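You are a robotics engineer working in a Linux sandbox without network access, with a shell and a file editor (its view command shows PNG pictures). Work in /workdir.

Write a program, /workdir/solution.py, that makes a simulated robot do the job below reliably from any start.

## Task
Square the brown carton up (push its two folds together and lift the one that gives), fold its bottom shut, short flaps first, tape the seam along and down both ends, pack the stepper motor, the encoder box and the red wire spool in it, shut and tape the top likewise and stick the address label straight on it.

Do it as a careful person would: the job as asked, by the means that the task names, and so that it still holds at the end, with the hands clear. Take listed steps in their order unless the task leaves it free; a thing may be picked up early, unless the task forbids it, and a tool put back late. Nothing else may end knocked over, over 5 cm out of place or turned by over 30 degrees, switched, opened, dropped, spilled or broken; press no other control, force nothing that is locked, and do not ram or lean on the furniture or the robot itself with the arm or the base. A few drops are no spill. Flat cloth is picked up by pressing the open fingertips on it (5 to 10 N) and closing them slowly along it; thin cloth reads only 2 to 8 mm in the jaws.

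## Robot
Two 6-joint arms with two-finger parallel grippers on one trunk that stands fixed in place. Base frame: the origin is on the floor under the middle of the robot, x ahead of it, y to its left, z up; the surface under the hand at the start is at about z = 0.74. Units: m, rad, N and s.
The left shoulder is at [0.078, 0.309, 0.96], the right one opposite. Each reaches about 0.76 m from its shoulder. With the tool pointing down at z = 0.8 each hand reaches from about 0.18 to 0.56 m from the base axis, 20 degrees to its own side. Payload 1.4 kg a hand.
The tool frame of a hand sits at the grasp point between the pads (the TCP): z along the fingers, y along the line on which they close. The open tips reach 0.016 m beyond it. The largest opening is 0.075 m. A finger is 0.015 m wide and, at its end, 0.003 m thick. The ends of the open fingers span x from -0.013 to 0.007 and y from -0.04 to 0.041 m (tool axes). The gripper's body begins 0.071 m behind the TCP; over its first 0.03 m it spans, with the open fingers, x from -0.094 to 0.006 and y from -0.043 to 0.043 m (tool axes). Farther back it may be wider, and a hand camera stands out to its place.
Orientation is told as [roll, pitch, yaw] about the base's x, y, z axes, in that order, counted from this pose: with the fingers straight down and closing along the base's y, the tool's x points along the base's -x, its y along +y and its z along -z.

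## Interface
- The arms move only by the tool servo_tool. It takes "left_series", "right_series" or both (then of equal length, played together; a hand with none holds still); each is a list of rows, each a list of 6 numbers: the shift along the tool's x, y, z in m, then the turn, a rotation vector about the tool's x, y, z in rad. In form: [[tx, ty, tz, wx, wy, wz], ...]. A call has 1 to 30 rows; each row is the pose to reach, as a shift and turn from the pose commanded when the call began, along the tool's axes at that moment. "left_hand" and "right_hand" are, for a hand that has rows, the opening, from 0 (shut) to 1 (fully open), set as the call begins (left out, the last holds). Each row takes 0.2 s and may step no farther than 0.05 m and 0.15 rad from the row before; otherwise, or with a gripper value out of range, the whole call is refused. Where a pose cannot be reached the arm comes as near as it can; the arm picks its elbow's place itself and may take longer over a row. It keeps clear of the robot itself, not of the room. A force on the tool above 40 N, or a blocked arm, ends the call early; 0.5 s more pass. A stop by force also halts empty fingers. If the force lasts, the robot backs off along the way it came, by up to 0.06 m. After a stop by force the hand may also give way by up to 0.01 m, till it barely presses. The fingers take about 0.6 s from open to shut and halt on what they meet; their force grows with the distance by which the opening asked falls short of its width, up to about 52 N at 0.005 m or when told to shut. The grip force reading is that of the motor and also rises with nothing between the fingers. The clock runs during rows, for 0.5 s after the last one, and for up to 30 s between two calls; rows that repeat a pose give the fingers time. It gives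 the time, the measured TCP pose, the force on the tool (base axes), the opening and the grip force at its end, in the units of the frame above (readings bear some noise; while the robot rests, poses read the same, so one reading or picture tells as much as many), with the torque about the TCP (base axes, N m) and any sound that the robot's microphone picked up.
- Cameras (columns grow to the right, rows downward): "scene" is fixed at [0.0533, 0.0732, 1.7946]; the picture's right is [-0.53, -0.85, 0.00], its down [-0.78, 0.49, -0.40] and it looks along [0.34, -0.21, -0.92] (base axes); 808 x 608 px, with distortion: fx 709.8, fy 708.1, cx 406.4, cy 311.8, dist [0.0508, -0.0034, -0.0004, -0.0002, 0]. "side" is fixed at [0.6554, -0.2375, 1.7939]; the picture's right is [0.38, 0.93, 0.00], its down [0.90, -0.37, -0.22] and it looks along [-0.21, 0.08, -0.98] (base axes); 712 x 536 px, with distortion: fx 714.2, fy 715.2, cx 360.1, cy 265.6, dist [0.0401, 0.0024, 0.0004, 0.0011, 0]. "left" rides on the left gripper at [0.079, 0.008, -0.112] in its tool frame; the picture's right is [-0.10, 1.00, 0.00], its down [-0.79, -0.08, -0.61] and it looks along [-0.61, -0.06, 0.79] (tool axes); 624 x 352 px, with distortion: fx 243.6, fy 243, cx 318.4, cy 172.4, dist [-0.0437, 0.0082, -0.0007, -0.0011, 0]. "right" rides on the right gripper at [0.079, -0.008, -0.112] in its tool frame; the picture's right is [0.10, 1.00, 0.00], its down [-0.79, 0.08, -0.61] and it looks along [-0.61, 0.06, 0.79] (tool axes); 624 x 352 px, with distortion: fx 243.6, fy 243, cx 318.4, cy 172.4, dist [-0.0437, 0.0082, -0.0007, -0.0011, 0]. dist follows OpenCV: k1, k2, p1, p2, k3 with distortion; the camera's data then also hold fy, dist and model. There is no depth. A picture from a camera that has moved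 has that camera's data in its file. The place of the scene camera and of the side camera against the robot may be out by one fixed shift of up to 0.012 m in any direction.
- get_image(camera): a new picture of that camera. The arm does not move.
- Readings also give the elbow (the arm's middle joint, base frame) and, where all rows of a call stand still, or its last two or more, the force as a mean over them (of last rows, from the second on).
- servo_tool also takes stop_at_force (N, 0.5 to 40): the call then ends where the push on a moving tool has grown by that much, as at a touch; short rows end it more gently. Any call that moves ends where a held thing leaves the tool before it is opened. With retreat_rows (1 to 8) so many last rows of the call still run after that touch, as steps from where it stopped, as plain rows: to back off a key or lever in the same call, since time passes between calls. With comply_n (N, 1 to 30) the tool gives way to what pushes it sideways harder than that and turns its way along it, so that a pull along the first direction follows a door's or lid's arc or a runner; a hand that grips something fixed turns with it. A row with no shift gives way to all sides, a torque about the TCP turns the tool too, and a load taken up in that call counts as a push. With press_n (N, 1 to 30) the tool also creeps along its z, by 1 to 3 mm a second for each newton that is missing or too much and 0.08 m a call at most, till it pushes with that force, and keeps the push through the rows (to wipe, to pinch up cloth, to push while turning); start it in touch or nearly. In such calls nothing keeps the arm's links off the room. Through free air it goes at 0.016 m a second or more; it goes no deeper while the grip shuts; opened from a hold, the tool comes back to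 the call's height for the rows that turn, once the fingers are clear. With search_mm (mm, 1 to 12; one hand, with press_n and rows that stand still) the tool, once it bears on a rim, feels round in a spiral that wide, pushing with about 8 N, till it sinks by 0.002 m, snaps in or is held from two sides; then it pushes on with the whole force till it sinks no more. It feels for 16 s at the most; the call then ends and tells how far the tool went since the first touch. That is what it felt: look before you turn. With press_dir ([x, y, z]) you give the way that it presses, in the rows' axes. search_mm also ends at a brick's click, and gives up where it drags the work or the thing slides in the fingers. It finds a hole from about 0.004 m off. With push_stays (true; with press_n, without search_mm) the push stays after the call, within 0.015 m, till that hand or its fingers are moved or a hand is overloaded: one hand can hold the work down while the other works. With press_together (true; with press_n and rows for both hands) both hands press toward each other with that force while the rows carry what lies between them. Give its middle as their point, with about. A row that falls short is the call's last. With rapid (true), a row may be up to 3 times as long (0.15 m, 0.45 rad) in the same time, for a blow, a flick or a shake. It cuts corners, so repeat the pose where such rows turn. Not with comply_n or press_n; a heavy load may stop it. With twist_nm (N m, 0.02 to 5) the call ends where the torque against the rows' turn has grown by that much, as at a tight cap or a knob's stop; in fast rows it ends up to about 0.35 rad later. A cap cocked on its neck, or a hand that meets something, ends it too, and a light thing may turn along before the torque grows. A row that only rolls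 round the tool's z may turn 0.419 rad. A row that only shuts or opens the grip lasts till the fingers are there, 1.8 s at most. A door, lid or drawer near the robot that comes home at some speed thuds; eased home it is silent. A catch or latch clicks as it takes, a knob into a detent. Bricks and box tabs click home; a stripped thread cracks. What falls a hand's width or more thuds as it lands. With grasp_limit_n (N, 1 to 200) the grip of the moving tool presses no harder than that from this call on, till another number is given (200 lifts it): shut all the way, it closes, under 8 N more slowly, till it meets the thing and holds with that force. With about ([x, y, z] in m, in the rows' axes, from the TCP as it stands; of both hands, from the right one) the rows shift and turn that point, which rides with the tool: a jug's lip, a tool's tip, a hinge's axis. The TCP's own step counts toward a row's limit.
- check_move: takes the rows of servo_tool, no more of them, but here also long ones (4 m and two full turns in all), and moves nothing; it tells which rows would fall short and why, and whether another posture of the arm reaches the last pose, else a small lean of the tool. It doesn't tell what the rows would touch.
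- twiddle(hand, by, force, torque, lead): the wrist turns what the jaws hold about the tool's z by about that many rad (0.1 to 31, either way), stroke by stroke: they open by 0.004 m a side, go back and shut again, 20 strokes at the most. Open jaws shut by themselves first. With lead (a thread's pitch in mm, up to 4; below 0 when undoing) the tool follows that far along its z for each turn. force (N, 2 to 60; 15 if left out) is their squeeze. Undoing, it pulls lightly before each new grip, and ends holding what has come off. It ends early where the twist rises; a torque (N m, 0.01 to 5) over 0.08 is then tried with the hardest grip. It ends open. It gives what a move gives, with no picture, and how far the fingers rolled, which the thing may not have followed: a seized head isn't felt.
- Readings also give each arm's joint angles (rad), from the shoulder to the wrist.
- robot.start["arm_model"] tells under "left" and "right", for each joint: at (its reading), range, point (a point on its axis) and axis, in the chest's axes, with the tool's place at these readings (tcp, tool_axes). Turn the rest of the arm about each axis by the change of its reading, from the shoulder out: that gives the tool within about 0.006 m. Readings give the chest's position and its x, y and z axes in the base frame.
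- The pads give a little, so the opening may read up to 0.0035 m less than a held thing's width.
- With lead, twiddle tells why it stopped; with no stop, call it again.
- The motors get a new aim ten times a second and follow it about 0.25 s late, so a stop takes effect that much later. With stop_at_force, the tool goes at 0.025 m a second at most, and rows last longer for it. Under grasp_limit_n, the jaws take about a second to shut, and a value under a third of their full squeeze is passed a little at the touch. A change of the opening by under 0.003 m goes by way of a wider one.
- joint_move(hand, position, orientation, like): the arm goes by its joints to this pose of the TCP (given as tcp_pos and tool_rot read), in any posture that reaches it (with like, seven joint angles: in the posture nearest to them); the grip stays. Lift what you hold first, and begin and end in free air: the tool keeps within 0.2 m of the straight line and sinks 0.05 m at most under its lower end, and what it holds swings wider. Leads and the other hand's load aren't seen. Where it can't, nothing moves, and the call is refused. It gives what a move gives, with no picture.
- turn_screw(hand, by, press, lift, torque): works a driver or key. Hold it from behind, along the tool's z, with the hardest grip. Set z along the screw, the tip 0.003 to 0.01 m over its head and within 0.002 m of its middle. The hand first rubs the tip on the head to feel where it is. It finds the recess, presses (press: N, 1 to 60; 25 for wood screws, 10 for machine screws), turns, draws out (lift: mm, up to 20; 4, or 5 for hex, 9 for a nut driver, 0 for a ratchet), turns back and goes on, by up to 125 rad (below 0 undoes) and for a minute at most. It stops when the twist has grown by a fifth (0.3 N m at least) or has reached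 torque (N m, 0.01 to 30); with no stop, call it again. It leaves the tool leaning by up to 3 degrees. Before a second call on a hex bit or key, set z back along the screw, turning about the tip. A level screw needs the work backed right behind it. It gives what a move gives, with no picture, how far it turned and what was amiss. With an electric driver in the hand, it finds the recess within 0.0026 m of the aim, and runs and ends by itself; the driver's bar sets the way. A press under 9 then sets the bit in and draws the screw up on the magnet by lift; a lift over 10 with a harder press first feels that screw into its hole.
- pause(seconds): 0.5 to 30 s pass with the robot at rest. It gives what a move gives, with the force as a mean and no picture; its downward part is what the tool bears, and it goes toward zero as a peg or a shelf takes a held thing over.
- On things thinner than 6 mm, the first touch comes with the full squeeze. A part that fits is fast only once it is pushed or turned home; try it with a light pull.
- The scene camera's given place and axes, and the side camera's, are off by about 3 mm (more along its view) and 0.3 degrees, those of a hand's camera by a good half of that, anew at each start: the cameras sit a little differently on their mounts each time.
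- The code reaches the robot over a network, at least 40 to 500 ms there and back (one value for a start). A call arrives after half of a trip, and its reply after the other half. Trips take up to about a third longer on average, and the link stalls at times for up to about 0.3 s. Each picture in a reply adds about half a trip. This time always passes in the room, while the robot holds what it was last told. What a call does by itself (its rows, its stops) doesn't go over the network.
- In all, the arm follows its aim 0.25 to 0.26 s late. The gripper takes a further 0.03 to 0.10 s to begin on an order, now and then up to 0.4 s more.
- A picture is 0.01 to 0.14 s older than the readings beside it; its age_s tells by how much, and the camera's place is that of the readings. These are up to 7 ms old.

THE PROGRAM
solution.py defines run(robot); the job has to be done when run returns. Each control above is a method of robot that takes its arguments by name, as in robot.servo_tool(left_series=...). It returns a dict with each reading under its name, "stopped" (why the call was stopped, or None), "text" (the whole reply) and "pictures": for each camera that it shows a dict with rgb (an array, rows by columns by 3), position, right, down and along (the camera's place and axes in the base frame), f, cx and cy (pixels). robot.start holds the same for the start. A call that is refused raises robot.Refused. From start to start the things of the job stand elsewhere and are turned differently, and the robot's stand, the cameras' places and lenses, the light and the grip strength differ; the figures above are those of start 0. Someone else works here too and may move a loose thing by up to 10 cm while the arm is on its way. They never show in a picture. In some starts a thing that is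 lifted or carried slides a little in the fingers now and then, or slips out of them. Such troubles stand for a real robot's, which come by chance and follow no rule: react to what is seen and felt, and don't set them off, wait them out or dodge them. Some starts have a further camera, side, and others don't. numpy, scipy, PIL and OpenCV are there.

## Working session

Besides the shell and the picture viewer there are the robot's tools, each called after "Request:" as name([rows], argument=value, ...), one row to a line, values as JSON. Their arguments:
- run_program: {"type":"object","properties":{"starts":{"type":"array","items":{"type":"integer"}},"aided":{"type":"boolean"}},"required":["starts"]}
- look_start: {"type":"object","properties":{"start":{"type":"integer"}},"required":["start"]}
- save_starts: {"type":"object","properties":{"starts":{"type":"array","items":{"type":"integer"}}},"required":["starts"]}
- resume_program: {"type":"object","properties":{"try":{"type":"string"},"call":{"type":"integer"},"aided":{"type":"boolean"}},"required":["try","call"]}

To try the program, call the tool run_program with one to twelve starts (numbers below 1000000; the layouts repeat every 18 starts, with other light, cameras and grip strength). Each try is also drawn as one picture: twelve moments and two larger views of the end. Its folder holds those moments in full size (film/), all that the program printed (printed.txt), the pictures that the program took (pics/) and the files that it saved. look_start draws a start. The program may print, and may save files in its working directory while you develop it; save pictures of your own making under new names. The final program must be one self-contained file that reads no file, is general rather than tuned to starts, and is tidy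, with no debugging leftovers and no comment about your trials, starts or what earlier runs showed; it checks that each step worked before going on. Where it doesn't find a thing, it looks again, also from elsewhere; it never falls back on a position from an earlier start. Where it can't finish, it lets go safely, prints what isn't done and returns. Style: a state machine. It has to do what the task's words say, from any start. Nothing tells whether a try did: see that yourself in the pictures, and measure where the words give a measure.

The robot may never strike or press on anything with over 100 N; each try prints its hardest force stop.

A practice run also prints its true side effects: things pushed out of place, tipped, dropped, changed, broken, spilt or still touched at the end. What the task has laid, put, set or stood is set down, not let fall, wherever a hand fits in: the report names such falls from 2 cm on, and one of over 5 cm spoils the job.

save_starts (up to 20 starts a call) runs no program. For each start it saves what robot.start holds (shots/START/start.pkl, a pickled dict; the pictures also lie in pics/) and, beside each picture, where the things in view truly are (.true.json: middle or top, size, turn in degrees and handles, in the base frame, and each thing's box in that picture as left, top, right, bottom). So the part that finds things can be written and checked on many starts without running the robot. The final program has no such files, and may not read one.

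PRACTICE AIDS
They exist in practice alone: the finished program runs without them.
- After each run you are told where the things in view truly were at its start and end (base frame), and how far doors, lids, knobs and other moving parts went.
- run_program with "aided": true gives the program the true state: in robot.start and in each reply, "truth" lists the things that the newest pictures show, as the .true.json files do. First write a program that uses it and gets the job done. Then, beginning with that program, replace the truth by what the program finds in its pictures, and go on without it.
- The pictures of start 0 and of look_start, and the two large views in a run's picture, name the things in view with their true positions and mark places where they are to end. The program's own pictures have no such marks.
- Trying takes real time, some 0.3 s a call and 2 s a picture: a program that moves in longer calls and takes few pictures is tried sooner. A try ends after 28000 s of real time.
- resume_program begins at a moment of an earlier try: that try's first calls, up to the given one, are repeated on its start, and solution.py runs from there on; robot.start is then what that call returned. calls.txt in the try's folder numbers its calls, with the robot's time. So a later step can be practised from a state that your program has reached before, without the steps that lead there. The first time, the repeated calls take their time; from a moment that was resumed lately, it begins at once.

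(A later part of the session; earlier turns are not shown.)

Request:
run_program(starts=[239,240,241,242,243,244,245,246,247,248,249,250])

```text
start 239: the program ran to its end; ended at 1089 s after 554 calls; force stops 0; side effects: none; picture: runs/063_start239/film.png
truly, at the start (base frame, m): brown carton middle [0.48, -0.173, 0.742], turned -96.0 degrees; stepper motor middle [0.556, 0.174, 0.77], turned -166.0 degrees; brown carton inside top [0.441, -0.169, 0.823], turned -96.0 degrees; encoder box middle [0.445, 0.126, 0.762], turned -138.0 degrees; red wire spool middle [0.588, 0.006, 0.759], turned -85.0 degrees; address label middle [0.7, 0.055, 0.815], turned -89.0 degrees; brown carton left bottom flap middle [0.401, -0.134, 0.748], turned to 0.0 degrees (shut 90.0, open 0.0); brown carton front bottom flap middle [0.394, -0.164, 0.742], turned to 0.0 degrees (shut 90.0, open 0.0); brown carton back bottom flap middle [0.377, -0.323, 0.751], turned to 0.0 degrees (shut 90.0, open 0.0); brown carton left wall middle [0.483, -0.143, 0.748], turned to 2.0 degrees (shut 90.0, open 0.0); brown carton right bottom flap middle [0.377, -0.353, 0.745], turned to -0.0 degrees (shut 90.0, open 0.0); brown carton back wall middle [0.463, -0.332, 0.751], turned to 178.0 degrees (shut 90.0, open 0.0); brown carton right wall middle [0.459, -0.362, 0.745], turned to 2.0 degrees (shut 90.0, open 0.0); brown carton left top flap middle [0.565, -0.152, 0.748], turned to 0.0 degrees (shut 90.0, open 0.0); brown carton front top flap middle [0.566, -0.183, 0.742], turned to 0.0 degrees (shut 90.0, open 0.0); brown carton back top flap middle [0.548, -0.342, 0.751], turned to 0.0 degrees (shut 90.0, open 0.0)
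truly, at the end (base frame, m): brown carton middle [0.362, -0.205, 0.866], turned -52.0 degrees; stepper motor middle [0.556, 0.174, 0.77], turned -166.0 degrees; brown carton inside top [0.426, -0.155, 0.906], turned -52.0 degrees; encoder box middle [0.445, 0.126, 0.762], turned -138.0 degrees; red wire spool middle [0.364, 0.127, 0.759], turned -39.0 degrees; address label middle [0.7, 0.055, 0.815], turned -89.0 degrees; brown carton front bottom flap middle [0.387, -0.185, 0.937], turned to 52.1 degrees (shut 90.0, open 0.0); brown carton right bottom flap middle [0.47, -0.21, 0.91], turned to 87.3 degrees (shut 90.0, open 0.0); brown carton right wall middle [0.495, -0.242, 0.866], turned to 89.9 degrees (shut 90.0, open 0.0); brown carton front top flap middle [0.362, -0.205, 0.78], turned to -0.1 degrees (shut 90.0, open 0.0); brown carton right top flap middle [0.495, -0.241, 0.784], turned to 1.3 degrees (shut 90.0, open 0.0); brown carton left bottom flap middle [0.382, -0.099, 0.91], turned to 87.3 degrees (shut 90.0, open 0.0); brown carton back bottom flap middle [0.465, -0.124, 0.937], turned to 52.0 degrees (shut 90.0, open 0.0)
truly, parts that move: brown carton left bottom flap turns from 90 (shut) to 0 (open) degrees: 0 at the start, 0 to 128.1 on the way, 87.3 at the end; brown carton front bottom flap turns from 90 (shut) to 0 (open) degrees: 0 at the start, 0 to 90.3 on the way, 52.1 at the end; brown carton back bottom flap turns from 90 (shut) to 0 (open) degrees: 0 at the start, 0 to 90.3 on the way, 52 at the end; brown carton left wall turns from 90 (shut) to 0 (open) degrees: 2 at the start, 2 to 135 on the way, 89.9 at the end; brown carton right bottom flap turns from 90 (shut) to 0 (open) degrees: -0 at the start, -0 to 139.8 on the way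, 87.3 at the end; brown carton back wall turns from 90 (shut) to 0 (open) degrees: 178 at the start, 45 to 178 on the way, 90.1 at the end; brown carton right wall turns from 90 (shut) to 0 (open) degrees: 2 at the start, 2 to 135 on the way, 89.9 at the end; brown carton left top flap turns from 90 (shut) to 0 (open) degrees: 0 at the start, 0 to 0.5 on the way, 0.5 at the end
return_gun: the tape gun could not be set down
drawing back: the tape gun could not be set down
drawing back: the tape gun could not be set down
drawing back: the tape gun could not be set down
turn: a move ended early: stopped in row 2 (right hand): the held thing left the tool; the commanded pose is now the measured one
take_gun: the tape gun is not to be seen
fetch_gun: the hand has no room at the tape gun
fetch_gun: the tape gun is not to be made out
fetch_gun: the tape gun is not to be made out
fetch_gun: the hand has no room at the tape gun
fetch_gun: the tape gun is not to be made out
fetch_gun: the hand has no room at the tape gun
fetch_gun: the hand has no room at the tape gun
fetch_gun: the tape gun is not to be made out
fetch_gun: the tape gun is not to be made out
fetch_gun: the hand has no room at the tape gun
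fetch_gun: the tape gun is not to be made out
take_gun: the tape gun was not gripped
take_gun: the tape gun was not gripped
take_gun: the tape gun was not gripped
take_gun: the tape gun was not gripped
take_gun: the tape gun was not gripped
take_gun: the tape gun was not gripped
Not done: the step "take gun", and all that follows it.

start 240: the program ran to its end; ended at 1062 s after 533 calls; force stops 1, the hardest at 40 N; side effects: none; picture: runs/063_start240/film.png
truly, at the start (base frame, m): brown carton middle [0.468, -0.158, 0.742], turned -98.0 degrees; stepper motor middle [0.332, 0.115, 0.77], turned 41.0 degrees; brown carton inside top [0.429, -0.152, 0.823], turned -98.0 degrees; encoder box middle [0.535, 0.058, 0.762], turned -140.0 degrees; red wire spool middle [0.627, -0.021, 0.759], turned -4.0 degrees; address label middle [0.625, 0.092, 0.815], turned -88.0 degrees; brown carton back bottom flap middle [0.361, -0.304, 0.751], turned to 0.0 degrees (shut 90.0, open 0.0); brown carton back wall middle [0.446, -0.316, 0.751], turned to 178.0 degrees (shut 90.0, open 0.0); brown carton front bottom flap middle [0.382, -0.146, 0.742], turned to 0.0 degrees (shut 90.0, open 0.0); brown carton left bottom flap middle [0.39, -0.117, 0.748], turned to 0.0 degrees (shut 90.0, open 0.0); brown carton left wall middle [0.472, -0.128, 0.748], turned to 2.0 degrees (shut 90.0, open 0.0); brown carton back top flap middle [0.532, -0.328, 0.751], turned to 0.0 degrees (shut 90.0, open 0.0); brown carton front top flap middle [0.554, -0.169, 0.742], turned to 0.0 degrees (shut 90.0, open 0.0); brown carton left top flap middle [0.554, -0.139, 0.748], turned to 0.0 degrees (shut 90.0, open 0.0); red tape gun middle [0.494, -0.561, 0.769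], turned 10.0 degrees
truly, at the end (base frame, m): brown carton middle [0.492, -0.108, 0.787], turned -55.0 degrees; stepper motor middle [0.39, -0.095, 0.777], turned 116.0 degrees; brown carton inside top [0.425, -0.156, 0.748], turned -55.0 degrees; encoder box middle [0.444, -0.212, 0.77], turned 134.0 degrees; red wire spool middle [0.418, -0.142, 0.765], turned -28.0 degrees; address label middle [0.436, -0.11, 0.835], turned -145.0 degrees; red tape gun middle [0.499, -0.567, 0.769], turned 19.0 degrees; brown carton back wall middle [0.359, -0.204, 0.787], turned to 90.3 degrees (shut 90.0, open 0.0); brown carton back top flap middle [0.392, -0.18, 0.833], turned to 90.0 degrees (shut 90.0, open 0.0); brown carton right top flap middle [0.466, -0.214, 0.829], turned to 89.9 degrees (shut 90.0, open 0.0); brown carton right wall middle [0.49, -0.247, 0.787], turned to 89.7 degrees (shut 90.0, open 0.0); brown carton back bottom flap middle [0.392, -0.18, 0.742], turned to 90.0 degrees (shut 90.0, open 0.0); brown carton front top flap middle [0.459, -0.132, 0.833], turned to 90.2 degrees (shut 90.0, open 0.0); brown carton left top flap middle [0.384, -0.098, 0.829], turned to 89.9 degrees (shut 90.0, open 0.0)
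truly, parts that move: brown carton back bottom flap turns from 90 (shut) to 0 (open) degrees: 0 at the start, -1.5 to 90.3 on the way, 90 at the end; brown carton back wall turns from 90 (shut) to 0 (open) degrees: 178 at the start, 45 to 178 on the way, 90.3 at the end; brown carton front bottom flap turns from 90 (shut) to 0 (open) degrees: 0 at the start, 0 to 90.3 on the way, 90 at the end; brown carton left bottom flap turns from 90 (shut) to 0 (open) degrees: 0 at the start, 0 to 132.5 on the way, 89.7 at the end; brown carton left wall turns from 90 (shut) to 0 (open) degrees: 2 at the start, 2 to 135 on the way, 89.7 at the end; brown carton back top flap turns from 90 (shut) to 0 (open) degrees: 0 at the start, -1.4 to 90.3 on the way, 90 at the end; brown carton front top flap turns from 90 (shut) to 0 (open) degrees: 0 at the start, -4 to 90.3 on the way, 90.2 at the end; brown carton left top flap turns from 90 (shut) to 0 (open) degrees: 0 at the start, -78.5 to 114.6 on the way, 89.9 at the end
pack: the encoder box was not gripped

start 241: the program ran to its end; ended at 1098 s after 520 calls; force stops 0; side effects: none; picture: runs/063_start241/film.png
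truly, at the start (base frame, m): brown carton middle [0.463, -0.17, 0.742], turned -53.0 degrees; stepper motor middle [0.362, 0.009, 0.77], turned -91.0 degrees; brown carton inside top [0.431, -0.194, 0.823], turned -53.0 degrees; encoder box middle [0.448, 0.041, 0.762], turned 127.0 degrees; red wire spool middle [0.569, 0.056, 0.759], turned -63.0 degrees; address label middle [0.615, -0.08, 0.815], turned -86.0 degrees; brown carton left bottom flap middle [0.379, -0.196, 0.748], turned to 0.0 degrees (shut 90.0, open 0.0); brown carton front bottom flap middle [0.394, -0.222, 0.742], turned to 0.0 degrees (shut 90.0, open 0.0); brown carton left wall middle [0.445, -0.146, 0.748], turned to 2.0 degrees (shut 90.0, open 0.0); brown carton left top flap middle [0.511, -0.097, 0.748], turned to 0.0 degrees (shut 90.0, open 0.0); brown carton front top flap middle [0.532, -0.118, 0.742], turned to 0.0 degrees (shut 90.0, open 0.0); brown carton back bottom flap middle [0.49, -0.35, 0.751], turned to 0.0 degrees (shut 90.0, open 0.0); brown carton back wall middle [0.559, -0.298, 0.751], turned to 178.0 degrees (shut 90.0, open 0.0); brown carton right bottom flap middle [0.511, -0.372, 0.745], turned to -0.0 degrees (shut 90.0, open 0.0); brown carton right wall middle [0.577, -0.322, 0.745], turned to 2.0 degrees (shut 90.0, open 0.0); brown carton back top flap middle [0.628, -0.246, 0.751], turned to 0.0 degrees (shut 90.0, open 0.0)
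truly, at the end (base frame, m): brown carton middle [0.472, -0.189, 0.787], turned -57.0 degrees; stepper motor middle [0.365, -0.171, 0.777], turned 113.0 degrees; brown carton inside top [0.404, -0.234, 0.748], turned -57.0 degrees; encoder box middle [0.437, -0.296, 0.77], turned 134.0 degrees; red wire spool middle [0.401, -0.228, 0.764], turned -29.0 degrees; address label middle [0.424, -0.194, 0.835], turned -149.0 degrees; brown carton back top flap middle [0.373, -0.262, 0.833], turned to 89.8 degrees (shut 90.0, open 0.0); brown carton back wall middle [0.339, -0.284, 0.787], turned to 92.4 degrees (shut 90.0, open 0.0); brown carton right top flap middle [0.443, -0.297, 0.829], turned to 89.7 degrees (shut 90.0, open 0.0); brown carton right wall middle [0.467, -0.33, 0.787], turned to 87.6 degrees (shut 90.0, open 0.0); brown carton back bottom flap middle [0.373, -0.262, 0.742], turned to 90.0 degrees (shut 90.0, open 0.0); red tape gun middle [0.508, -0.618, 0.769], turned 17.0 degrees; brown carton front top flap middle [0.438, -0.211, 0.833], turned to 90.0 degrees (shut 90.0, open 0.0); brown carton left top flap middle [0.367, -0.176, 0.829], turned to 89.7 degrees (shut 90.0, open 0.0); brown carton left wall middle [0.344, -0.143, 0.787], turned to 87.6 degrees (shut 90.0, open 0.0); brown carton left bottom flap middle [0.367, -0.176, 0.745], turned to 89.7 degrees (shut 90.0, open 0.0)
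truly, parts that move: brown carton left bottom flap turns from 90 (shut) to 0 (open) degrees: 0 at the start, 0 to 130.8 on the way, 89.7 at the end; brown carton front bottom flap turns from 90 (shut) to 0 (open) degrees: 0 at the start, 0 to 90.3 on the way, 90 at the end; brown carton left wall turns from 90 (shut) to 0 (open) degrees: 2 at the start, 2 to 135 on the way, 87.6 at the end; brown carton left top flap turns from 90 (shut) to 0 (open) degrees: 0 at the start, -74.2 to 118.4 on the way, 89.7 at the end; brown carton front top flap turns from 90 (shut) to 0 (open) degrees: 0 at the start, -2.9 to 90.3 on the way, 90 at the end; brown carton back bottom flap turns from 90 (shut) to 0 (open) degrees: 0 at the start, 0 to 90.3 on the way, 90 at the end; brown carton back wall turns from 90 (shut) to 0 (open) degrees: 178 at the start, 45 to 178 on the way, 92.4 at the end; brown carton right bottom flap turns from 90 (shut) to 0 (open) degrees: -0 at the start, -0 to 136.4 on the way, 89.7 at the end

start 242: the program ran to its end; ended at 740 s after 353 calls; force stops 1, the hardest at 40 N; side effects: none; picture: runs/063_start242/film.png
truly, at the start (base frame, m): brown carton middle [0.511, -0.137, 0.742], turned -70.0 degrees; stepper motor middle [0.525, 0.07, 0.77], turned 166.0 degrees; brown carton inside top [0.474, -0.15, 0.823], turned -70.0 degrees; encoder box middle [0.482, 0.178, 0.762], turned -6.0 degrees; red wire spool middle [0.599, 0.172, 0.759], turned -170.0 degrees; address label middle [0.703, 0.131, 0.815], turned -113.0 degrees; brown carton left bottom flap middle [0.424, -0.136, 0.748], turned to 0.0 degrees (shut 90.0, open 0.0); brown carton front bottom flap middle [0.43, -0.166, 0.742], turned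 to 0.0 degrees (shut 90.0, open 0.0); brown carton left wall middle [0.501, -0.108, 0.748], turned to 2.0 degrees (shut 90.0, open 0.0); brown carton back bottom flap middle [0.484, -0.316, 0.751], turned to 0.0 degrees (shut 90.0, open 0.0); brown carton left top flap middle [0.579, -0.08, 0.748], turned to 0.0 degrees (shut 90.0, open 0.0); brown carton right bottom flap middle [0.498, -0.343, 0.745], turned to -0.0 degrees (shut 90.0, open 0.0); brown carton front top flap middle [0.593, -0.107, 0.742], turned to 0.0 degrees (shut 90.0, open 0.0); brown carton back wall middle [0.566, -0.287, 0.751], turned to 178.0 degrees (shut 90.0, open 0.0); brown carton right wall middle [0.576, -0.316, 0.745], turned to 2.0 degrees (shut 90.0, open 0.0); brown carton back top flap middle [0.647, -0.258, 0.751], turned to 0.0 degrees (shut 90.0, open 0.0)
truly, at the end (base frame, m): brown carton middle [0.748, -0.434, 0.047], turned -116.0 degrees; stepper motor middle [0.407, 0.18, 0.77], turned -92.0 degrees; encoder box middle [0.481, 0.194, 0.762], turned 8.0 degrees; red wire spool middle [0.601, 0.177, 0.759], turned -172.0 degrees; address label middle [0.703, 0.131, 0.815], turned -113.0 degrees; red tape gun middle [0.593, -0.507, 0.769], turned 31.0 degrees
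truly, parts that move: brown carton left bottom flap turns from 90 (shut) to 0 (open) degrees: 0 at the start, 0 to 130.9 on the way, 89.9 at the end; brown carton front bottom flap turns from 90 (shut) to 0 (open) degrees: 0 at the start, -1.5 to 90.3 on the way, 90.2 at the end; brown carton left wall turns from 90 (shut) to 0 (open) degrees: 2 at the start, 2 to 135 on the way, 87.6 at the end; brown carton back bottom flap turns from 90 (shut) to 0 (open) degrees: 0 at the start, -1.5 to 90.3 on the way, 90.2 at the end; brown carton left top flap turns from 90 (shut) to 0 (open) degrees: 0 at the start, 0 to 1.3 on the way, 0.6 at the end; brown carton right bottom flap turns from 90 (shut) to 0 (open) degrees: -0 at the start, -0 to 136.8 on the way, 89.9 at the end; brown carton front top flap turns from 90 (shut) to 0 (open) degrees: 0 at the start, -2.2 to 1.5 on the way, 0.8 at the end; brown carton back wall turns from 90 (shut) to 0 (open) degrees: 178 at the start, 45 to 178 on the way, 92.4 at the end
align: a move ended early: stopped in row 5 (right hand): the arm was blocked; the commanded pose is now the measured one
stand_up: the carton is not to be made out
stand_up: the carton is not to be made out
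stand_up: the carton is not to be made out
stand_up: the carton is not to be made out
stand_up: the carton is not to be made out
stand_up: the carton is not to be made out
stand_up: the carton is not to be made out
Not done: the step "stand up", and all that follows it.

start 243: the program ran to its end; ended at 971 s after 482 calls; force stops 1, the hardest at 40 N; side effects: none; picture: runs/063_start243/film.png
truly, at the start (base frame, m): brown carton middle [0.445, -0.132, 0.742], turned -93.0 degrees; stepper motor middle [0.292, 0.22, 0.77], turned 103.0 degrees; brown carton inside top [0.405, -0.13, 0.823], turned -93.0 degrees; encoder box middle [0.417, 0.087, 0.762], turned -56.0 degrees; red wire spool middle [0.306, 0.139, 0.759], turned -20.0 degrees; address label middle [0.563, 0.11, 0.815], turned -90.0 degrees; brown carton left bottom flap middle [0.364, -0.098, 0.748], turned to 0.0 degrees (shut 90.0, open 0.0); brown carton front bottom flap middle [0.358, -0.128, 0.742], turned to 0.0 degrees (shut 90.0, open 0.0); brown carton back bottom flap middle [0.351, -0.288, 0.751], turned to 0.0 degrees (shut 90.0, open 0.0); brown carton left wall middle [0.446, -0.102, 0.748], turned to 2.0 degrees (shut 90.0, open 0.0); brown carton back wall middle [0.437, -0.292, 0.751], turned to 178.0 degrees (shut 90.0, open 0.0); brown carton left top flap middle [0.528, -0.106, 0.748], turned to 0.0 degrees (shut 90.0, open 0.0); brown carton front top flap middle [0.531, -0.136, 0.742], turned to 0.0 degrees (shut 90.0, open 0.0); label feeder middle [0.599, 0.111, 0.777], turned -90.0 degrees; brown carton back top flap middle [0.523, -0.296, 0.751], turned to 0.0 degrees (shut 90.0, open 0.0)
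truly, at the end (base frame, m): brown carton middle [0.509, -0.109, 0.787], turned -56.0 degrees; stepper motor middle [0.406, -0.096, 0.777], turned 117.0 degrees; brown carton inside top [0.441, -0.155, 0.748], turned -56.0 degrees; encoder box middle [0.474, -0.218, 0.77], turned -47.0 degrees; red wire spool middle [0.438, -0.15, 0.764], turned 80.0 degrees; address label middle [0.46, -0.115, 0.835], turned -146.0 degrees; red tape gun middle [0.451, -0.52, 0.769], turned 17.0 degrees; brown carton back wall middle [0.377, -0.206, 0.787], turned to 92.4 degrees (shut 90.0, open 0.0); brown carton back top flap middle [0.411, -0.183, 0.833], turned to 90.0 degrees (shut 90.0, open 0.0); brown carton right top flap middle [0.481, -0.217, 0.829], turned to 89.9 degrees (shut 90.0, open 0.0); brown carton right wall middle [0.505, -0.25, 0.787], turned to 87.6 degrees (shut 90.0, open 0.0); brown carton back bottom flap middle [0.411, -0.183, 0.742], turned to 90.0 degrees (shut 90.0, open 0.0); brown carton front top flap middle [0.475, -0.132, 0.833], turned to 90.2 degrees (shut 90.0, open 0.0)
truly, parts that move: brown carton left bottom flap turns from 90 (shut) to 0 (open) degrees: 0 at the start, 0 to 128 on the way, 89.7 at the end; brown carton front bottom flap turns from 90 (shut) to 0 (open) degrees: 0 at the start, 0 to 90.3 on the way, 90 at the end; brown carton back bottom flap turns from 90 (shut) to 0 (open) degrees: 0 at the start, 0 to 90.3 on the way, 90 at the end; brown carton left wall turns from 90 (shut) to 0 (open) degrees: 2 at the start, 2 to 135 on the way, 87.6 at the end; brown carton back wall turns from 90 (shut) to 0 (open) degrees: 178 at the start, 45 to 178 on the way, 92.4 at the end; brown carton left top flap turns from 90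 (shut) to 0 (open) degrees: 0 at the start, -70 to 115.5 on the way, 89.9 at the end; brown carton front top flap turns from 90 (shut) to 0 (open) degrees: 0 at the start, -2.2 to 90.3 on the way, 90.2 at the end; brown carton back top flap turns from 90 (shut) to 0 (open) degrees: 0 at the start, 0 to 90.3 on the way, 90 at the end

start 244: the program ran to its end; ended at 1050 s after 525 calls; force stops 0; side effects: none; picture: runs/063_start244/film.png
truly, at the start (base frame, m): brown carton middle [0.45, -0.11, 0.742], turned -90.0 degrees; stepper motor middle [0.615, 0.005, 0.77], turned -65.0 degrees; brown carton inside top [0.41, -0.11, 0.823], turned -90.0 degrees; encoder box middle [0.308, 0.22, 0.762], turned 65.0 degrees; red wire spool middle [0.505, 0.165, 0.759], turned 92.0 degrees; address label middle [0.575, 0.145, 0.815], turned -90.0 degrees; brown carton left bottom flap middle [0.368, -0.08, 0.748], turned to 0.0 degrees (shut 90.0, open 0.0); brown carton front bottom flap middle [0.364, -0.11, 0.742], turned to 0.0 degrees (shut 90.0, open 0.0); brown carton back bottom flap middle [0.364, -0.27, 0.751], turned to 0.0 degrees (shut 90.0, open 0.0); brown carton left wall middle [0.45, -0.08, 0.748], turned to 2.0 degrees (shut 90.0, open 0.0); brown carton right bottom flap middle [0.368, -0.3, 0.745], turned to -0.0 degrees (shut 90.0, open 0.0); brown carton back wall middle [0.45, -0.27, 0.751], turned to 178.0 degrees (shut 90.0, open 0.0); brown carton right wall middle [0.45, -0.3, 0.745], turned to 2.0 degrees (shut 90.0, open 0.0); brown carton left top flap middle [0.532, -0.08, 0.748], turned to 0.0 degrees (shut 90.0, open 0.0); brown carton front top flap middle [0.536, -0.11, 0.742], turned to 0.0 degrees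 (shut 90.0, open 0.0); brown carton back top flap middle [0.536, -0.27, 0.751], turned to 0.0 degrees (shut 90.0, open 0.0)
truly, at the end (base frame, m): brown carton middle [0.504, -0.103, 0.787], turned -54.0 degrees; stepper motor middle [0.386, -0.1, 0.777], turned -53.0 degrees; brown carton inside top [0.437, -0.151, 0.748], turned -54.0 degrees; encoder box middle [0.469, -0.218, 0.77], turned -45.0 degrees; red wire spool middle [0.43, -0.142, 0.765], turned 110.0 degrees; address label middle [0.455, -0.114, 0.835], turned -145.0 degrees; red tape gun middle [0.493, -0.519, 0.769], turned 23.0 degrees; brown carton back wall middle [0.374, -0.204, 0.787], turned to 92.4 degrees (shut 90.0, open 0.0); brown carton back top flap middle [0.408, -0.18, 0.833], turned to 90.0 degrees (shut 90.0, open 0.0); brown carton right top flap middle [0.479, -0.212, 0.829], turned to 90.0 degrees (shut 90.0, open 0.0); brown carton right wall middle [0.504, -0.244, 0.787], turned to 87.6 degrees (shut 90.0, open 0.0); brown carton back bottom flap middle [0.408, -0.18, 0.742], turned to 90.0 degrees (shut 90.0, open 0.0)
truly, parts that move: brown carton left bottom flap turns from 90 (shut) to 0 (open) degrees: 0 at the start, 0 to 136.7 on the way, 89.7 at the end; brown carton front bottom flap turns from 90 (shut) to 0 (open) degrees: 0 at the start, -0.5 to 90.3 on the way, 90 at the end; brown carton back bottom flap turns from 90 (shut) to 0 (open) degrees: 0 at the start, -0.4 to 90.3 on the way, 90 at the end; brown carton left wall turns from 90 (shut) to 0 (open) degrees: 2 at the start, 2 to 135 on the way, 87.6 at the end; brown carton right bottom flap turns from 90 (shut) to 0 (open) degrees: -0 at the start, -0 to 134.3 on the way, 89.7 at the end; brown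 carton back wall turns from 90 (shut) to 0 (open) degrees: 178 at the start, 45 to 178 on the way, 92.4 at the end; brown carton right wall turns from 90 (shut) to 0 (open) degrees: 2 at the start, 2 to 135 on the way, 87.6 at the end; brown carton left top flap turns from 90 (shut) to 0 (open) degrees: 0 at the start, -80.7 to 116.9 on the way, 90 at the end
pack: the red wire spool is no longer where it was seen
tape: a move ended early: stopped in row 1 (right hand): the held thing left the tool; the commanded pose is now the measured one

start 245: the program ran to its end; ended at 979 s after 519 calls; force stops 0; side effects: none; picture: runs/063_start245/film.png
truly, at the start (base frame, m): brown carton middle [0.315, -0.195, 0.742], turned 0.0 degrees; stepper motor middle [0.415, -0.026, 0.77], turned 58.0 degrees; brown carton inside top [0.315, -0.235, 0.823], turned 0.0 degrees; encoder box middle [0.273, 0.139, 0.762], turned -104.0 degrees; red wire spool middle [0.32, 0.009, 0.759], turned -23.0 degrees; address label middle [0.483, 0.118, 0.815], turned -77.0 degrees; brown carton left bottom flap middle [0.284, -0.277, 0.748], turned to 0.0 degrees (shut 90.0, open 0.0); brown carton front bottom flap middle [0.314, -0.282, 0.742], turned to 0.1 degrees (shut 90.0, open 0.0); brown carton left wall middle [0.285, -0.195, 0.748], turned to 2.0 degrees (shut 90.0, open 0.0); brown carton back bottom flap middle [0.474, -0.283, 0.751], turned to 0.0 degrees (shut 90.0, open 0.0); brown carton back wall middle [0.475, -0.197, 0.751], turned to 178.0 degrees (shut 90.0, open 0.0); brown carton left top flap middle [0.286, -0.113, 0.748], turned to 0.0 degrees (shut 90.0, open 0.0); brown carton front top flap middle [0.316, -0.109, 0.742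], turned to 0.0 degrees (shut 90.0, open 0.0); brown carton right bottom flap middle [0.504, -0.279, 0.745], turned to 0.0 degrees (shut 90.0, open 0.0); brown carton back top flap middle [0.476, -0.11, 0.751], turned to 0.0 degrees (shut 90.0, open 0.0); brown carton right top flap middle [0.506, -0.114, 0.745], turned to 0.3 degrees (shut 90.0, open 0.0)
truly, at the end (base frame, m): brown carton middle [0.456, -0.116, 0.787], turned -60.0 degrees; stepper motor middle [0.35, -0.086, 0.777], turned 109.0 degrees; brown carton inside top [0.385, -0.156, 0.748], turned -60.0 degrees; encoder box middle [0.412, -0.215, 0.77], turned -50.0 degrees; red wire spool middle [0.379, -0.146, 0.764], turned -165.0 degrees; address label middle [0.404, -0.112, 0.835], turned -151.0 degrees; red tape gun middle [0.398, -0.568, 0.769], turned 9.0 degrees; brown carton right top flap middle [0.42, -0.218, 0.829], turned to 89.9 degrees (shut 90.0, open 0.0); brown carton right wall middle [0.44, -0.254, 0.787], turned to 89.9 degrees (shut 90.0, open 0.0); brown carton back wall middle [0.314, -0.197, 0.787], turned to 90.1 degrees (shut 90.0, open 0.0); brown carton back top flap middle [0.349, -0.177, 0.833], turned to 90.0 degrees (shut 90.0, open 0.0); brown carton back bottom flap middle [0.349, -0.177, 0.742], turned to 90.0 degrees (shut 90.0, open 0.0); brown carton front top flap middle [0.421, -0.136, 0.833], turned to 90.2 degrees (shut 90.0, open 0.0); brown carton left top flap middle [0.35, -0.095, 0.829], turned to 89.9 degrees (shut 90.0, open 0.0)
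truly, parts that move: brown carton left bottom flap turns from 90 (shut) to 0 (open) degrees: 0 at the start, 0 to 128.9 on the way, 89.7 at the end; brown carton front bottom flap turns from 90 (shut) to 0 (open) degrees: 0.1 at the start, 0.1 to 90.3 on the way, 90 at the end; brown carton left wall turns from 90 (shut) to 0 (open) degrees: 2 at the start, 2 to 135 on the way, 89.9 at the end; brown carton back bottom flap turns from 90 (shut) to 0 (open) degrees: 0 at the start, 0 to 90.3 on the way, 90 at the end; brown carton back wall turns from 90 (shut) to 0 (open) degrees: 178 at the start, 45 to 178 on the way, 90.1 at the end; brown carton left top flap turns from 90 (shut) to 0 (open) degrees: 0 at the start, -76.4 to 118.4 on the way, 89.9 at the end; brown carton front top flap turns from 90 (shut) to 0 (open) degrees: 0 at the start, -5.8 to 90.3 on the way, 90.2 at the end; brown carton right bottom flap turns from 90 (shut) to 0 (open) degrees: 0 at the start, -0.1 to 138.3 on the way, 89.7 at the end
align: a move ended early: out of reach
pack: a move ended early: stopped in row 5 (right hand): the held thing left the tool; the commanded pose is now the measured one

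start 246: the program ran to its end; ended at 1094 s after 494 calls; force stops 0; side effects: none; picture: runs/063_start246/film.png
truly, at the start (base frame, m): brown carton middle [0.402, -0.271, 0.742], turned -92.0 degrees; stepper motor middle [0.625, -0.117, 0.77], turned -54.0 degrees; brown carton inside top [0.363, -0.27, 0.823], turned -92.0 degrees; encoder box middle [0.34, 0.026, 0.762], turned -14.0 degrees; red wire spool middle [0.429, -0.054, 0.759], turned 79.0 degrees; address label middle [0.569, 0.0, 0.815], turned -69.0 degrees; brown carton left bottom flap middle [0.321, -0.238, 0.748], turned to 0.0 degrees (shut 90.0, open 0.0); brown carton front bottom flap middle [0.316, -0.268, 0.742], turned to 0.0 degrees (shut 90.0, open 0.0); brown carton left wall middle [0.403, -0.241, 0.748], turned to 2.0 degrees (shut 90.0, open 0.0); brown carton back bottom flap middle [0.311, -0.428, 0.751], turned to 0.0 degrees (shut 90.0, open 0.0); brown carton back wall middle [0.397, -0.431, 0.751], turned to 178.0 degrees (shut 90.0, open 0.0); brown carton left top flap middle [0.486, -0.243, 0.748], turned to 0.0 degrees (shut 90.0, open 0.0); brown carton front top flap middle [0.489, -0.274, 0.742], turned to 0.0 degrees (shut 90.0, open 0.0); brown carton back top flap middle [0.483, -0.433, 0.751], turned to 0.0 degrees (shut 90.0, open 0.0)
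truly, at the end (base frame, m): brown carton middle [0.498, -0.185, 0.787], turned -56.0 degrees; stepper motor middle [0.399, -0.163, 0.777], turned 23.0 degrees; brown carton inside top [0.43, -0.232, 0.748], turned -56.0 degrees; encoder box middle [0.471, -0.293, 0.77], turned -49.0 degrees; red wire spool middle [0.427, -0.224, 0.764], turned -49.0 degrees; address label middle [0.448, -0.195, 0.835], turned -147.0 degrees; brown carton back wall middle [0.367, -0.283, 0.787], turned to 92.4 degrees (shut 90.0, open 0.0); brown carton back top flap middle [0.4, -0.26, 0.833], turned to 89.9 degrees (shut 90.0, open 0.0); brown carton right top flap middle [0.471, -0.294, 0.829], turned to 89.9 degrees (shut 90.0, open 0.0); brown carton right wall middle [0.495, -0.327, 0.787], turned to 87.6 degrees (shut 90.0, open 0.0); brown carton back bottom flap middle [0.4, -0.26, 0.742], turned to 90.0 degrees (shut 90.0, open 0.0); red tape gun middle [0.498, -0.674, 0.769], turned 15.0 degrees; brown carton left top flap middle [0.393, -0.175, 0.829], turned to 89.9 degrees (shut 90.0, open 0.0); brown carton front top flap middle [0.464, -0.208, 0.833], turned to 90.2 degrees (shut 90.0, open 0.0); brown carton left wall middle [0.369, -0.142, 0.787], turned to 87.6 degrees (shut 90.0, open 0.0); brown carton left bottom flap middle [0.393, -0.175, 0.745], turned to 89.7 degrees (shut 90.0, open 0.0)
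truly, parts that move: brown carton left bottom flap turns from 90 (shut) to 0 (open) degrees: 0 at the start, 0 to 132.9 on the way, 89.7 at the end; brown carton front bottom flap turns from 90 (shut) to 0 (open) degrees: 0 at the start, -1.5 to 90.3 on the way, 90 at the end; brown carton left wall turns from 90 (shut) to 0 (open) degrees: 2 at the start, 2 to 135 on the way, 87.6 at the end; brown carton back bottom flap turns from 90 (shut) to 0 (open) degrees: 0 at the start, -1.5 to 90.3 on the way, 90 at the end; brown carton back wall turns from 90 (shut) to 0 (open) degrees: 178 at the start, 45 to 178 on the way, 92.4 at the end; brown carton left top flap turns from 90 (shut) to 0 (open) degrees: 0 at the start, -77 to 118.1 on the way, 89.9 at the end; brown carton front top flap turns from 90 (shut) to 0 (open) degrees: 0 at the start, -3.4 to 90.3 on the way, 90.2 at the end; brown carton back top flap turns from 90 (shut) to 0 (open) degrees: 0 at the start, -0.1 to 90.3 on the way, 89.9 at the end
pack: a move ended early: out of reach

start 247: the program ran to its end; ended at 984 s after 508 calls; force stops 0; side effects: none; picture: runs/063_start247/film.png
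truly, at the start (base frame, m): brown carton middle [0.411, -0.183, 0.742], turned -87.0 degrees; stepper motor middle [0.516, 0.013, 0.77], turned -65.0 degrees; brown carton inside top [0.371, -0.185, 0.823], turned -87.0 degrees; encoder box middle [0.559, 0.105, 0.762], turned 74.0 degrees; red wire spool middle [0.399, 0.015, 0.759], turned -20.0 degrees; address label middle [0.663, -0.031, 0.815], turned -88.0 degrees; brown carton left bottom flap middle [0.327, -0.158, 0.748], turned to 0.0 degrees (shut 90.0, open 0.0); brown carton front bottom flap middle [0.325, -0.188, 0.742], turned to 0.0 degrees (shut 90.0, open 0.0); brown carton left wall middle [0.409, -0.153, 0.748], turned to 2.0 degrees (shut 90.0, open 0.0); brown carton back bottom flap middle [0.334, -0.348, 0.751], turned to 0.0 degrees (shut 90.0, open 0.0); brown carton left top flap middle [0.491, -0.148, 0.748], turned to 0.0 degrees (shut 90.0, open 0.0); brown carton front top flap middle [0.497, -0.178, 0.742], turned to 0.0 degrees (shut 90.0, open 0.0); brown carton back wall middle [0.421, -0.342, 0.751], turned to 178.0 degrees (shut 90.0, open 0.0); brown carton right bottom flap middle [0.34, -0.377, 0.745], turned to -0.0 degrees (shut 90.0, open 0.0); brown carton right wall middle [0.422, -0.373, 0.745], turned to 2.0 degrees (shut 90.0, open 0.0); brown carton back top flap middle [0.507, -0.337, 0.751], turned to 0.0 degrees (shut 90.0, open 0.0)
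truly, at the end (base frame, m): brown carton middle [0.473, -0.19, 0.787], turned -57.0 degrees; stepper motor middle [0.356, -0.18, 0.777], turned 125.0 degrees; brown carton inside top [0.405, -0.235, 0.748], turned -57.0 degrees; encoder box middle [0.435, -0.294, 0.77], turned 134.0 degrees; red wire spool middle [0.401, -0.23, 0.764], turned 169.0 degrees; address label middle [0.425, -0.195, 0.835], turned -146.0 degrees; brown carton back top flap middle [0.374, -0.264, 0.833], turned to 90.0 degrees (shut 90.0, open 0.0); brown carton back wall middle [0.34, -0.286, 0.787], turned to 92.4 degrees (shut 90.0, open 0.0); brown carton right top flap middle [0.444, -0.298, 0.829], turned to 89.9 degrees (shut 90.0, open 0.0); brown carton right wall middle [0.468, -0.331, 0.787], turned to 87.6 degrees (shut 90.0, open 0.0); brown carton back bottom flap middle [0.374, -0.264, 0.742], turned to 90.0 degrees (shut 90.0, open 0.0); brown carton front top flap middle [0.439, -0.213, 0.833], turned to 90.2 degrees (shut 90.0, open 0.0); brown carton left top flap middle [0.368, -0.178, 0.829], turned to 89.9 degrees (shut 90.0, open 0.0); red tape gun middle [0.546, -0.616, 0.769], turned 22.0 degrees; brown carton left wall middle [0.345, -0.145, 0.787], turned to 87.6 degrees (shut 90.0, open 0.0); brown carton left bottom flap middle [0.368, -0.178, 0.745], turned to 89.7 degrees (shut 90.0, open 0.0)
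truly, parts that move: brown carton left bottom flap turns from 90 (shut) to 0 (open) degrees: 0 at the start, 0 to 128.7 on the way, 89.7 at the end; brown carton front bottom flap turns from 90 (shut) to 0 (open) degrees: 0 at the start, -1.2 to 90.3 on the way, 90 at the end; brown carton left wall turns from 90 (shut) to 0 (open) degrees: 2 at the start, 2 to 135 on the way, 87.6 at the end; brown carton back bottom flap turns from 90 (shut) to 0 (open) degrees: 0 at the start, -1.5 to 90.3 on the way, 90 at the end; brown carton left top flap turns from 90 (shut) to 0 (open) degrees: 0 at the start, -72.5 to 118.4 on the way, 89.9 at the end; brown carton front top flap turns from 90 (shut) to 0 (open) degrees: 0 at the start, -3.7 to 90.3 on the way, 90.2 at the end; brown carton back wall turns from 90 (shut) to 0 (open) degrees: 178 at the start, 45 to 178 on the way, 92.4 at the end; brown carton right bottom flap turns from 90 (shut) to 0 (open) degrees: -0 at the start, -0 to 137.6 on the way, 89.7 at the end

start 248: the program ran to its end; ended at 995 s after 521 calls; force stops 0; side effects: none; picture: runs/063_start248/film.png
truly, at the start (base frame, m): brown carton middle [0.404, -0.212, 0.742], turned -76.0 degrees; stepper motor middle [0.295, -0.048, 0.77], turned -112.0 degrees; brown carton inside top [0.366, -0.222, 0.823], turned -76.0 degrees; encoder box middle [0.304, 0.111, 0.762], turned -91.0 degrees; red wire spool middle [0.437, 0.042, 0.759], turned 90.0 degrees; address label middle [0.542, 0.061, 0.815], turned -74.0 degrees; brown carton left bottom flap middle [0.317, -0.203, 0.748], turned to 0.0 degrees (shut 90.0, open 0.0); brown carton front bottom flap middle [0.321, -0.233, 0.742], turned to 0.0 degrees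 (shut 90.0, open 0.0); brown carton left wall middle [0.397, -0.183, 0.748], turned to 2.0 degrees (shut 90.0, open 0.0); brown carton back bottom flap middle [0.359, -0.388, 0.751], turned to 0.0 degrees (shut 90.0, open 0.0); brown carton back wall middle [0.443, -0.368, 0.751], turned to 178.0 degrees (shut 90.0, open 0.0); brown carton right bottom flap middle [0.37, -0.417, 0.745], turned to -0.0 degrees (shut 90.0, open 0.0); brown carton left top flap middle [0.477, -0.163, 0.748], turned to 0.0 degrees (shut 90.0, open 0.0); brown carton front top flap middle [0.488, -0.192, 0.742], turned to 0.0 degrees (shut 90.0, open 0.0); brown carton right wall middle [0.45, -0.397, 0.745], turned to 2.0 degrees (shut 90.0, open 0.0); brown carton back top flap middle [0.527, -0.347, 0.751], turned to 0.0 degrees (shut 90.0, open 0.0)
truly, at the end (base frame, m): brown carton middle [0.493, -0.114, 0.787], turned -56.0 degrees; stepper motor middle [0.386, -0.097, 0.777], turned 24.0 degrees; brown carton inside top [0.425, -0.159, 0.748], turned -56.0 degrees; encoder box middle [0.456, -0.216, 0.77], turned 134.0 degrees; red wire spool middle [0.423, -0.151, 0.764], turned 147.0 degrees; address label middle [0.444, -0.123, 0.835], turned -150.0 degrees; red tape gun middle [0.447, -0.616, 0.769], turned 11.0 degrees; brown carton back wall middle [0.361, -0.21, 0.787], turned to 92.4 degrees (shut 90.0, open 0.0); brown carton back top flap middle [0.395, -0.188, 0.833], turned to 90.0 degrees (shut 90.0, open 0.0); brown carton right top flap middle [0.465, -0.222, 0.829], turned to 90.0 degrees (shut 90.0, open 0.0); brown carton right wall middle [0.489, -0.255, 0.787], turned to 87.6 degrees (shut 90.0, open 0.0); brown carton back bottom flap middle [0.395,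 -0.188, 0.742], turned to 90.0 degrees (shut 90.0, open 0.0); brown carton front top flap middle [0.46, -0.137, 0.833], turned to 90.2 degrees (shut 90.0, open 0.0); brown carton left top flap middle [0.389, -0.102, 0.829], turned to 90.0 degrees (shut 90.0, open 0.0)
truly, parts that move: brown carton left bottom flap turns from 90 (shut) to 0 (open) degrees: 0 at the start, 0 to 135.6 on the way, 89.7 at the end; brown carton front bottom flap turns from 90 (shut) to 0 (open) degrees: 0 at the start, 0 to 90.3 on the way, 90 at the end; brown carton left wall turns from 90 (shut) to 0 (open) degrees: 2 at the start, 2 to 135 on the way, 87.6 at the end; brown carton back bottom flap turns from 90 (shut) to 0 (open) degrees: 0 at the start, 0 to 90.3 on the way, 90 at the end; brown carton back wall turns from 90 (shut) to 0 (open) degrees: 178 at the start, 45 to 178 on the way, 92.4 at the end; brown carton right bottom flap turns from 90 (shut) to 0 (open) degrees: -0 at the start, -0.1 to 136.8 on the way, 89.7 at the end; brown carton left top flap turns from 90 (shut) to 0 (open) degrees: 0 at the start, -74.6 to 118.3 on the way, 90 at the end; brown carton front top flap turns from 90 (shut) to 0 (open) degrees: 0 at the start, -2.8 to 90.3 on the way, 90.2 at the end

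start 249: the program ran to its end; ended at 1039 s after 485 calls; force stops 0; side effects: none; picture: runs/063_start249/film.png
truly, at the start (base frame, m): brown carton middle [0.423, -0.206, 0.742], turned -78.0 degrees; stepper motor middle [0.668, -0.087, 0.77], turned 90.0 degrees; brown carton inside top [0.385, -0.215, 0.823], turned -78.0 degrees; encoder box middle [0.528, -0.013, 0.762], turned -158.0 degrees; red wire spool middle [0.417, 0.067, 0.759], turned -119.0 degrees; address label middle [0.63, 0.05, 0.815], turned -76.0 degrees; brown carton left bottom flap middle [0.336, -0.194, 0.748], turned to 0.0 degrees (shut 90.0, open 0.0); brown carton front bottom flap middle [0.339, -0.224, 0.742], turned to 0.0 degrees (shut 90.0, open 0.0); brown carton back bottom flap middle [0.371, -0.381, 0.751], turned to 0.0 degrees (shut 90.0, open 0.0); brown carton left wall middle [0.417, -0.177, 0.748], turned to 2.0 degrees (shut 90.0, open 0.0); brown carton right bottom flap middle [0.381, -0.409, 0.745], turned to -0.0 degrees (shut 90.0, open 0.0); brown carton back wall middle [0.456, -0.363, 0.751], turned to 178.0 degrees (shut 90.0, open 0.0); brown carton right wall middle [0.462, -0.393, 0.745], turned to 2.0 degrees (shut 90.0, open 0.0); brown carton left top flap middle [0.498, -0.16, 0.748], turned to 0.0 degrees (shut 90.0, open 0.0); brown carton front top flap middle [0.508, -0.189, 0.742], turned to 0.0 degrees (shut 90.0, open 0.0); brown carton back top flap middle [0.54, -0.345, 0.751], turned to 0.0 degrees (shut 90.0, open 0.0)
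truly, at the end (base frame, m): brown carton middle [0.501, -0.106, 0.787], turned -54.0 degrees; stepper motor middle [0.389, -0.084, 0.777], turned 115.0 degrees; brown carton inside top [0.434, -0.154, 0.748], turned -54.0 degrees; encoder box middle [0.463, -0.212, 0.77], turned 134.0 degrees; red wire spool middle [0.43, -0.149, 0.764], turned -38.0 degrees; address label middle [0.45, -0.115, 0.835], turned -150.0 degrees; brown carton back wall middle [0.37, -0.204, 0.787], turned to 91.3 degrees (shut 90.0, open 0.0); brown carton back top flap middle [0.403, -0.181, 0.833], turned to 90.0 degrees (shut 90.0, open 0.0); brown carton right top flap middle [0.476, -0.214, 0.829], turned to 90.0 degrees (shut 90.0, open 0.0); red tape gun middle [0.546, -0.619, 0.769], turned 20.0 degrees; brown carton right wall middle [0.5, -0.246, 0.787], turned to 88.7 degrees (shut 90.0, open 0.0); brown carton back bottom flap middle [0.403, -0.181, 0.742], turned to 90.0 degrees (shut 90.0, open 0.0); brown carton front top flap middle [0.468, -0.13, 0.833], turned to 90.2 degrees (shut 90.0, open 0.0); brown carton left top flap middle [0.395, -0.097, 0.829], turned to 90.0 degrees (shut 90.0, open 0.0)
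truly, parts that move: brown carton left bottom flap turns from 90 (shut) to 0 (open) degrees: 0 at the start, 0 to 132.4 on the way, 89.7 at the end; brown carton front bottom flap turns from 90 (shut) to 0 (open) degrees: 0 at the start, 0 to 90.3 on the way, 90 at the end; brown carton back bottom flap turns from 90 (shut) to 0 (open) degrees: 0 at the start, -1.3 to 90.3 on the way, 90 at the end; brown carton left wall turns from 90 (shut) to 0 (open) degrees: 2 at the start, 2 to 135 on the way, 88.7 at the end; brown carton right bottom flap turns from 90 (shut) to 0 (open) degrees: -0 at the start, -0 to 137.8 on the way, 89.7 at the end; brown carton back wall turns from 90 (shut) to 0 (open) degrees: 178 at the start, 45 to 178 on the way, 91.3 at the end; brown carton right wall turns from 90 (shut) to 0 (open) degrees: 2 at the start, 2 to 135 on the way, 88.7 at the end; brown carton left top flap turns from 90 (shut) to 0 (open) degrees: 0 at the start, -75.4 to 117.7 on the way, 90 at the end
make_room: the encoder box was not gripped

start 250: the program ran to its end; ended at 1055 s after 550 calls; force stops 0; side effects: none; picture: runs/063_start250/film.png
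truly, at the start (base frame, m): brown carton middle [0.563, -0.174, 0.742], turned -110.0 degrees; stepper motor middle [0.453, 0.028, 0.77], turned 120.0 degrees; brown carton inside top [0.526, -0.161, 0.823], turned -110.0 degrees; encoder box middle [0.33, -0.117, 0.762], turned -124.0 degrees; red wire spool middle [0.346, 0.133, 0.759], turned 93.0 degrees; address label middle [0.58, 0.056, 0.815], turned -61.0 degrees; brown carton back bottom flap middle [0.428, -0.295, 0.751], turned to 0.0 degrees (shut 90.0, open 0.0); brown carton front bottom flap middle [0.482, -0.145, 0.742], turned to 0.0 degrees (shut 90.0, open 0.0); brown carton right bottom flap middle [0.422, -0.325, 0.745], turned to -0.0 degrees (shut 90.0, open 0.0); brown carton left bottom flap middle [0.496, -0.118, 0.748], turned to 0.0 degrees (shut 90.0, open 0.0); brown carton back wall middle [0.509, -0.324, 0.751], turned to 178.0 degrees (shut 90.0, open 0.0); brown carton right wall middle [0.499, -0.353, 0.745], turned to 2.0 degrees (shut 90.0, open 0.0); brown carton left wall middle [0.574, -0.146, 0.748], turned to 2.0 degrees (shut 90.0, open 0.0); brown carton back top flap middle [0.591, -0.354, 0.751], turned to 0.0 degrees (shut 90.0, open 0.0); brown carton right top flap middle [0.577, -0.381, 0.745], turned to -0.0 degrees (shut 90.0, open 0.0); brown carton front top flap middle [0.645, -0.203, 0.742], turned to 0.0 degrees (shut 90.0, open 0.0)
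truly, at the end (base frame, m): brown carton middle [0.486, -0.21, 0.787], turned -71.0 degrees; stepper motor middle [0.384, -0.16, 0.777], turned 7.0 degrees; brown carton inside top [0.409, -0.236, 0.748], turned -71.0 degrees; encoder box middle [0.42, -0.303, 0.77], turned 120.0 degrees; red wire spool middle [0.406, -0.227, 0.764], turned 110.0 degrees; address label middle [0.362, -0.227, 0.835], turned -161.0 degrees; brown carton right top flap middle [0.432, -0.304, 0.829], turned to 89.9 degrees (shut 90.0, open 0.0); brown carton back top flap middle [0.37, -0.25, 0.833], turned to 90.0 degrees (shut 90.0, open 0.0); brown carton right wall middle [0.445, -0.343, 0.787], turned to 89.8 degrees (shut 90.0, open 0.0); brown carton back wall middle [0.331, -0.263, 0.787], turned to 90.2 degrees (shut 90.0, open 0.0); red tape gun middle [0.504, -0.568, 0.769], turned 20.0 degrees; brown carton right bottom flap middle [0.432, -0.304, 0.745], turned to 89.7 degrees (shut 90.0, open 0.0); brown carton front top flap middle [0.448, -0.223, 0.833], turned to 90.2 degrees (shut 90.0, open 0.0); brown carton back bottom flap middle [0.37, -0.25, 0.742], turned to 90.0 degrees (shut 90.0, open 0.0); brown carton left top flap middle [0.386, -0.169, 0.829], turned to 89.9 degrees (shut 90.0, open 0.0); brown carton front bottom flap middle [0.448, -0.223, 0.742], turned to 90.0 degrees (shut 90.0, open 0.0)
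truly, parts that move: brown carton back bottom flap turns from 90 (shut) to 0 (open) degrees: 0 at the start, 0 to 90.3 on the way, 90 at the end; brown carton front bottom flap turns from 90 (shut) to 0 (open) degrees: 0 at the start, 0 to 90.3 on the way, 90 at the end; brown carton right bottom flap turns from 90 (shut) to 0 (open) degrees: -0 at the start, -0 to 137.7 on the way, 89.7 at the end; brown carton left bottom flap turns from 90 (shut) to 0 (open) degrees: 0 at the start, 0 to 128.2 on the way, 89.7 at the end; brown carton back wall turns from 90 (shut) to 0 (open) degrees: 178 at the start, 45 to 178 on the way, 90.2 at the end; brown carton right wall turns from 90 (shut) to 0 (open) degrees: 2 at the start, 2 to 135 on the way, 89.8 at the end; brown carton left wall turns from 90 (shut) to 0 (open) degrees: 2 at the start, 2 to 135 on the way, 89.8 at the end; brown carton back top flap turns from 90 (shut) to 0 (open) degrees: 0 at the start, 0 to 90.3 on the way, 90 at the end
pack: the stepper motor is no longer where it was seen
pack: a move ended early: stopped in row 7 (right hand): the held thing left the tool; the commanded pose is now the measured one
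```

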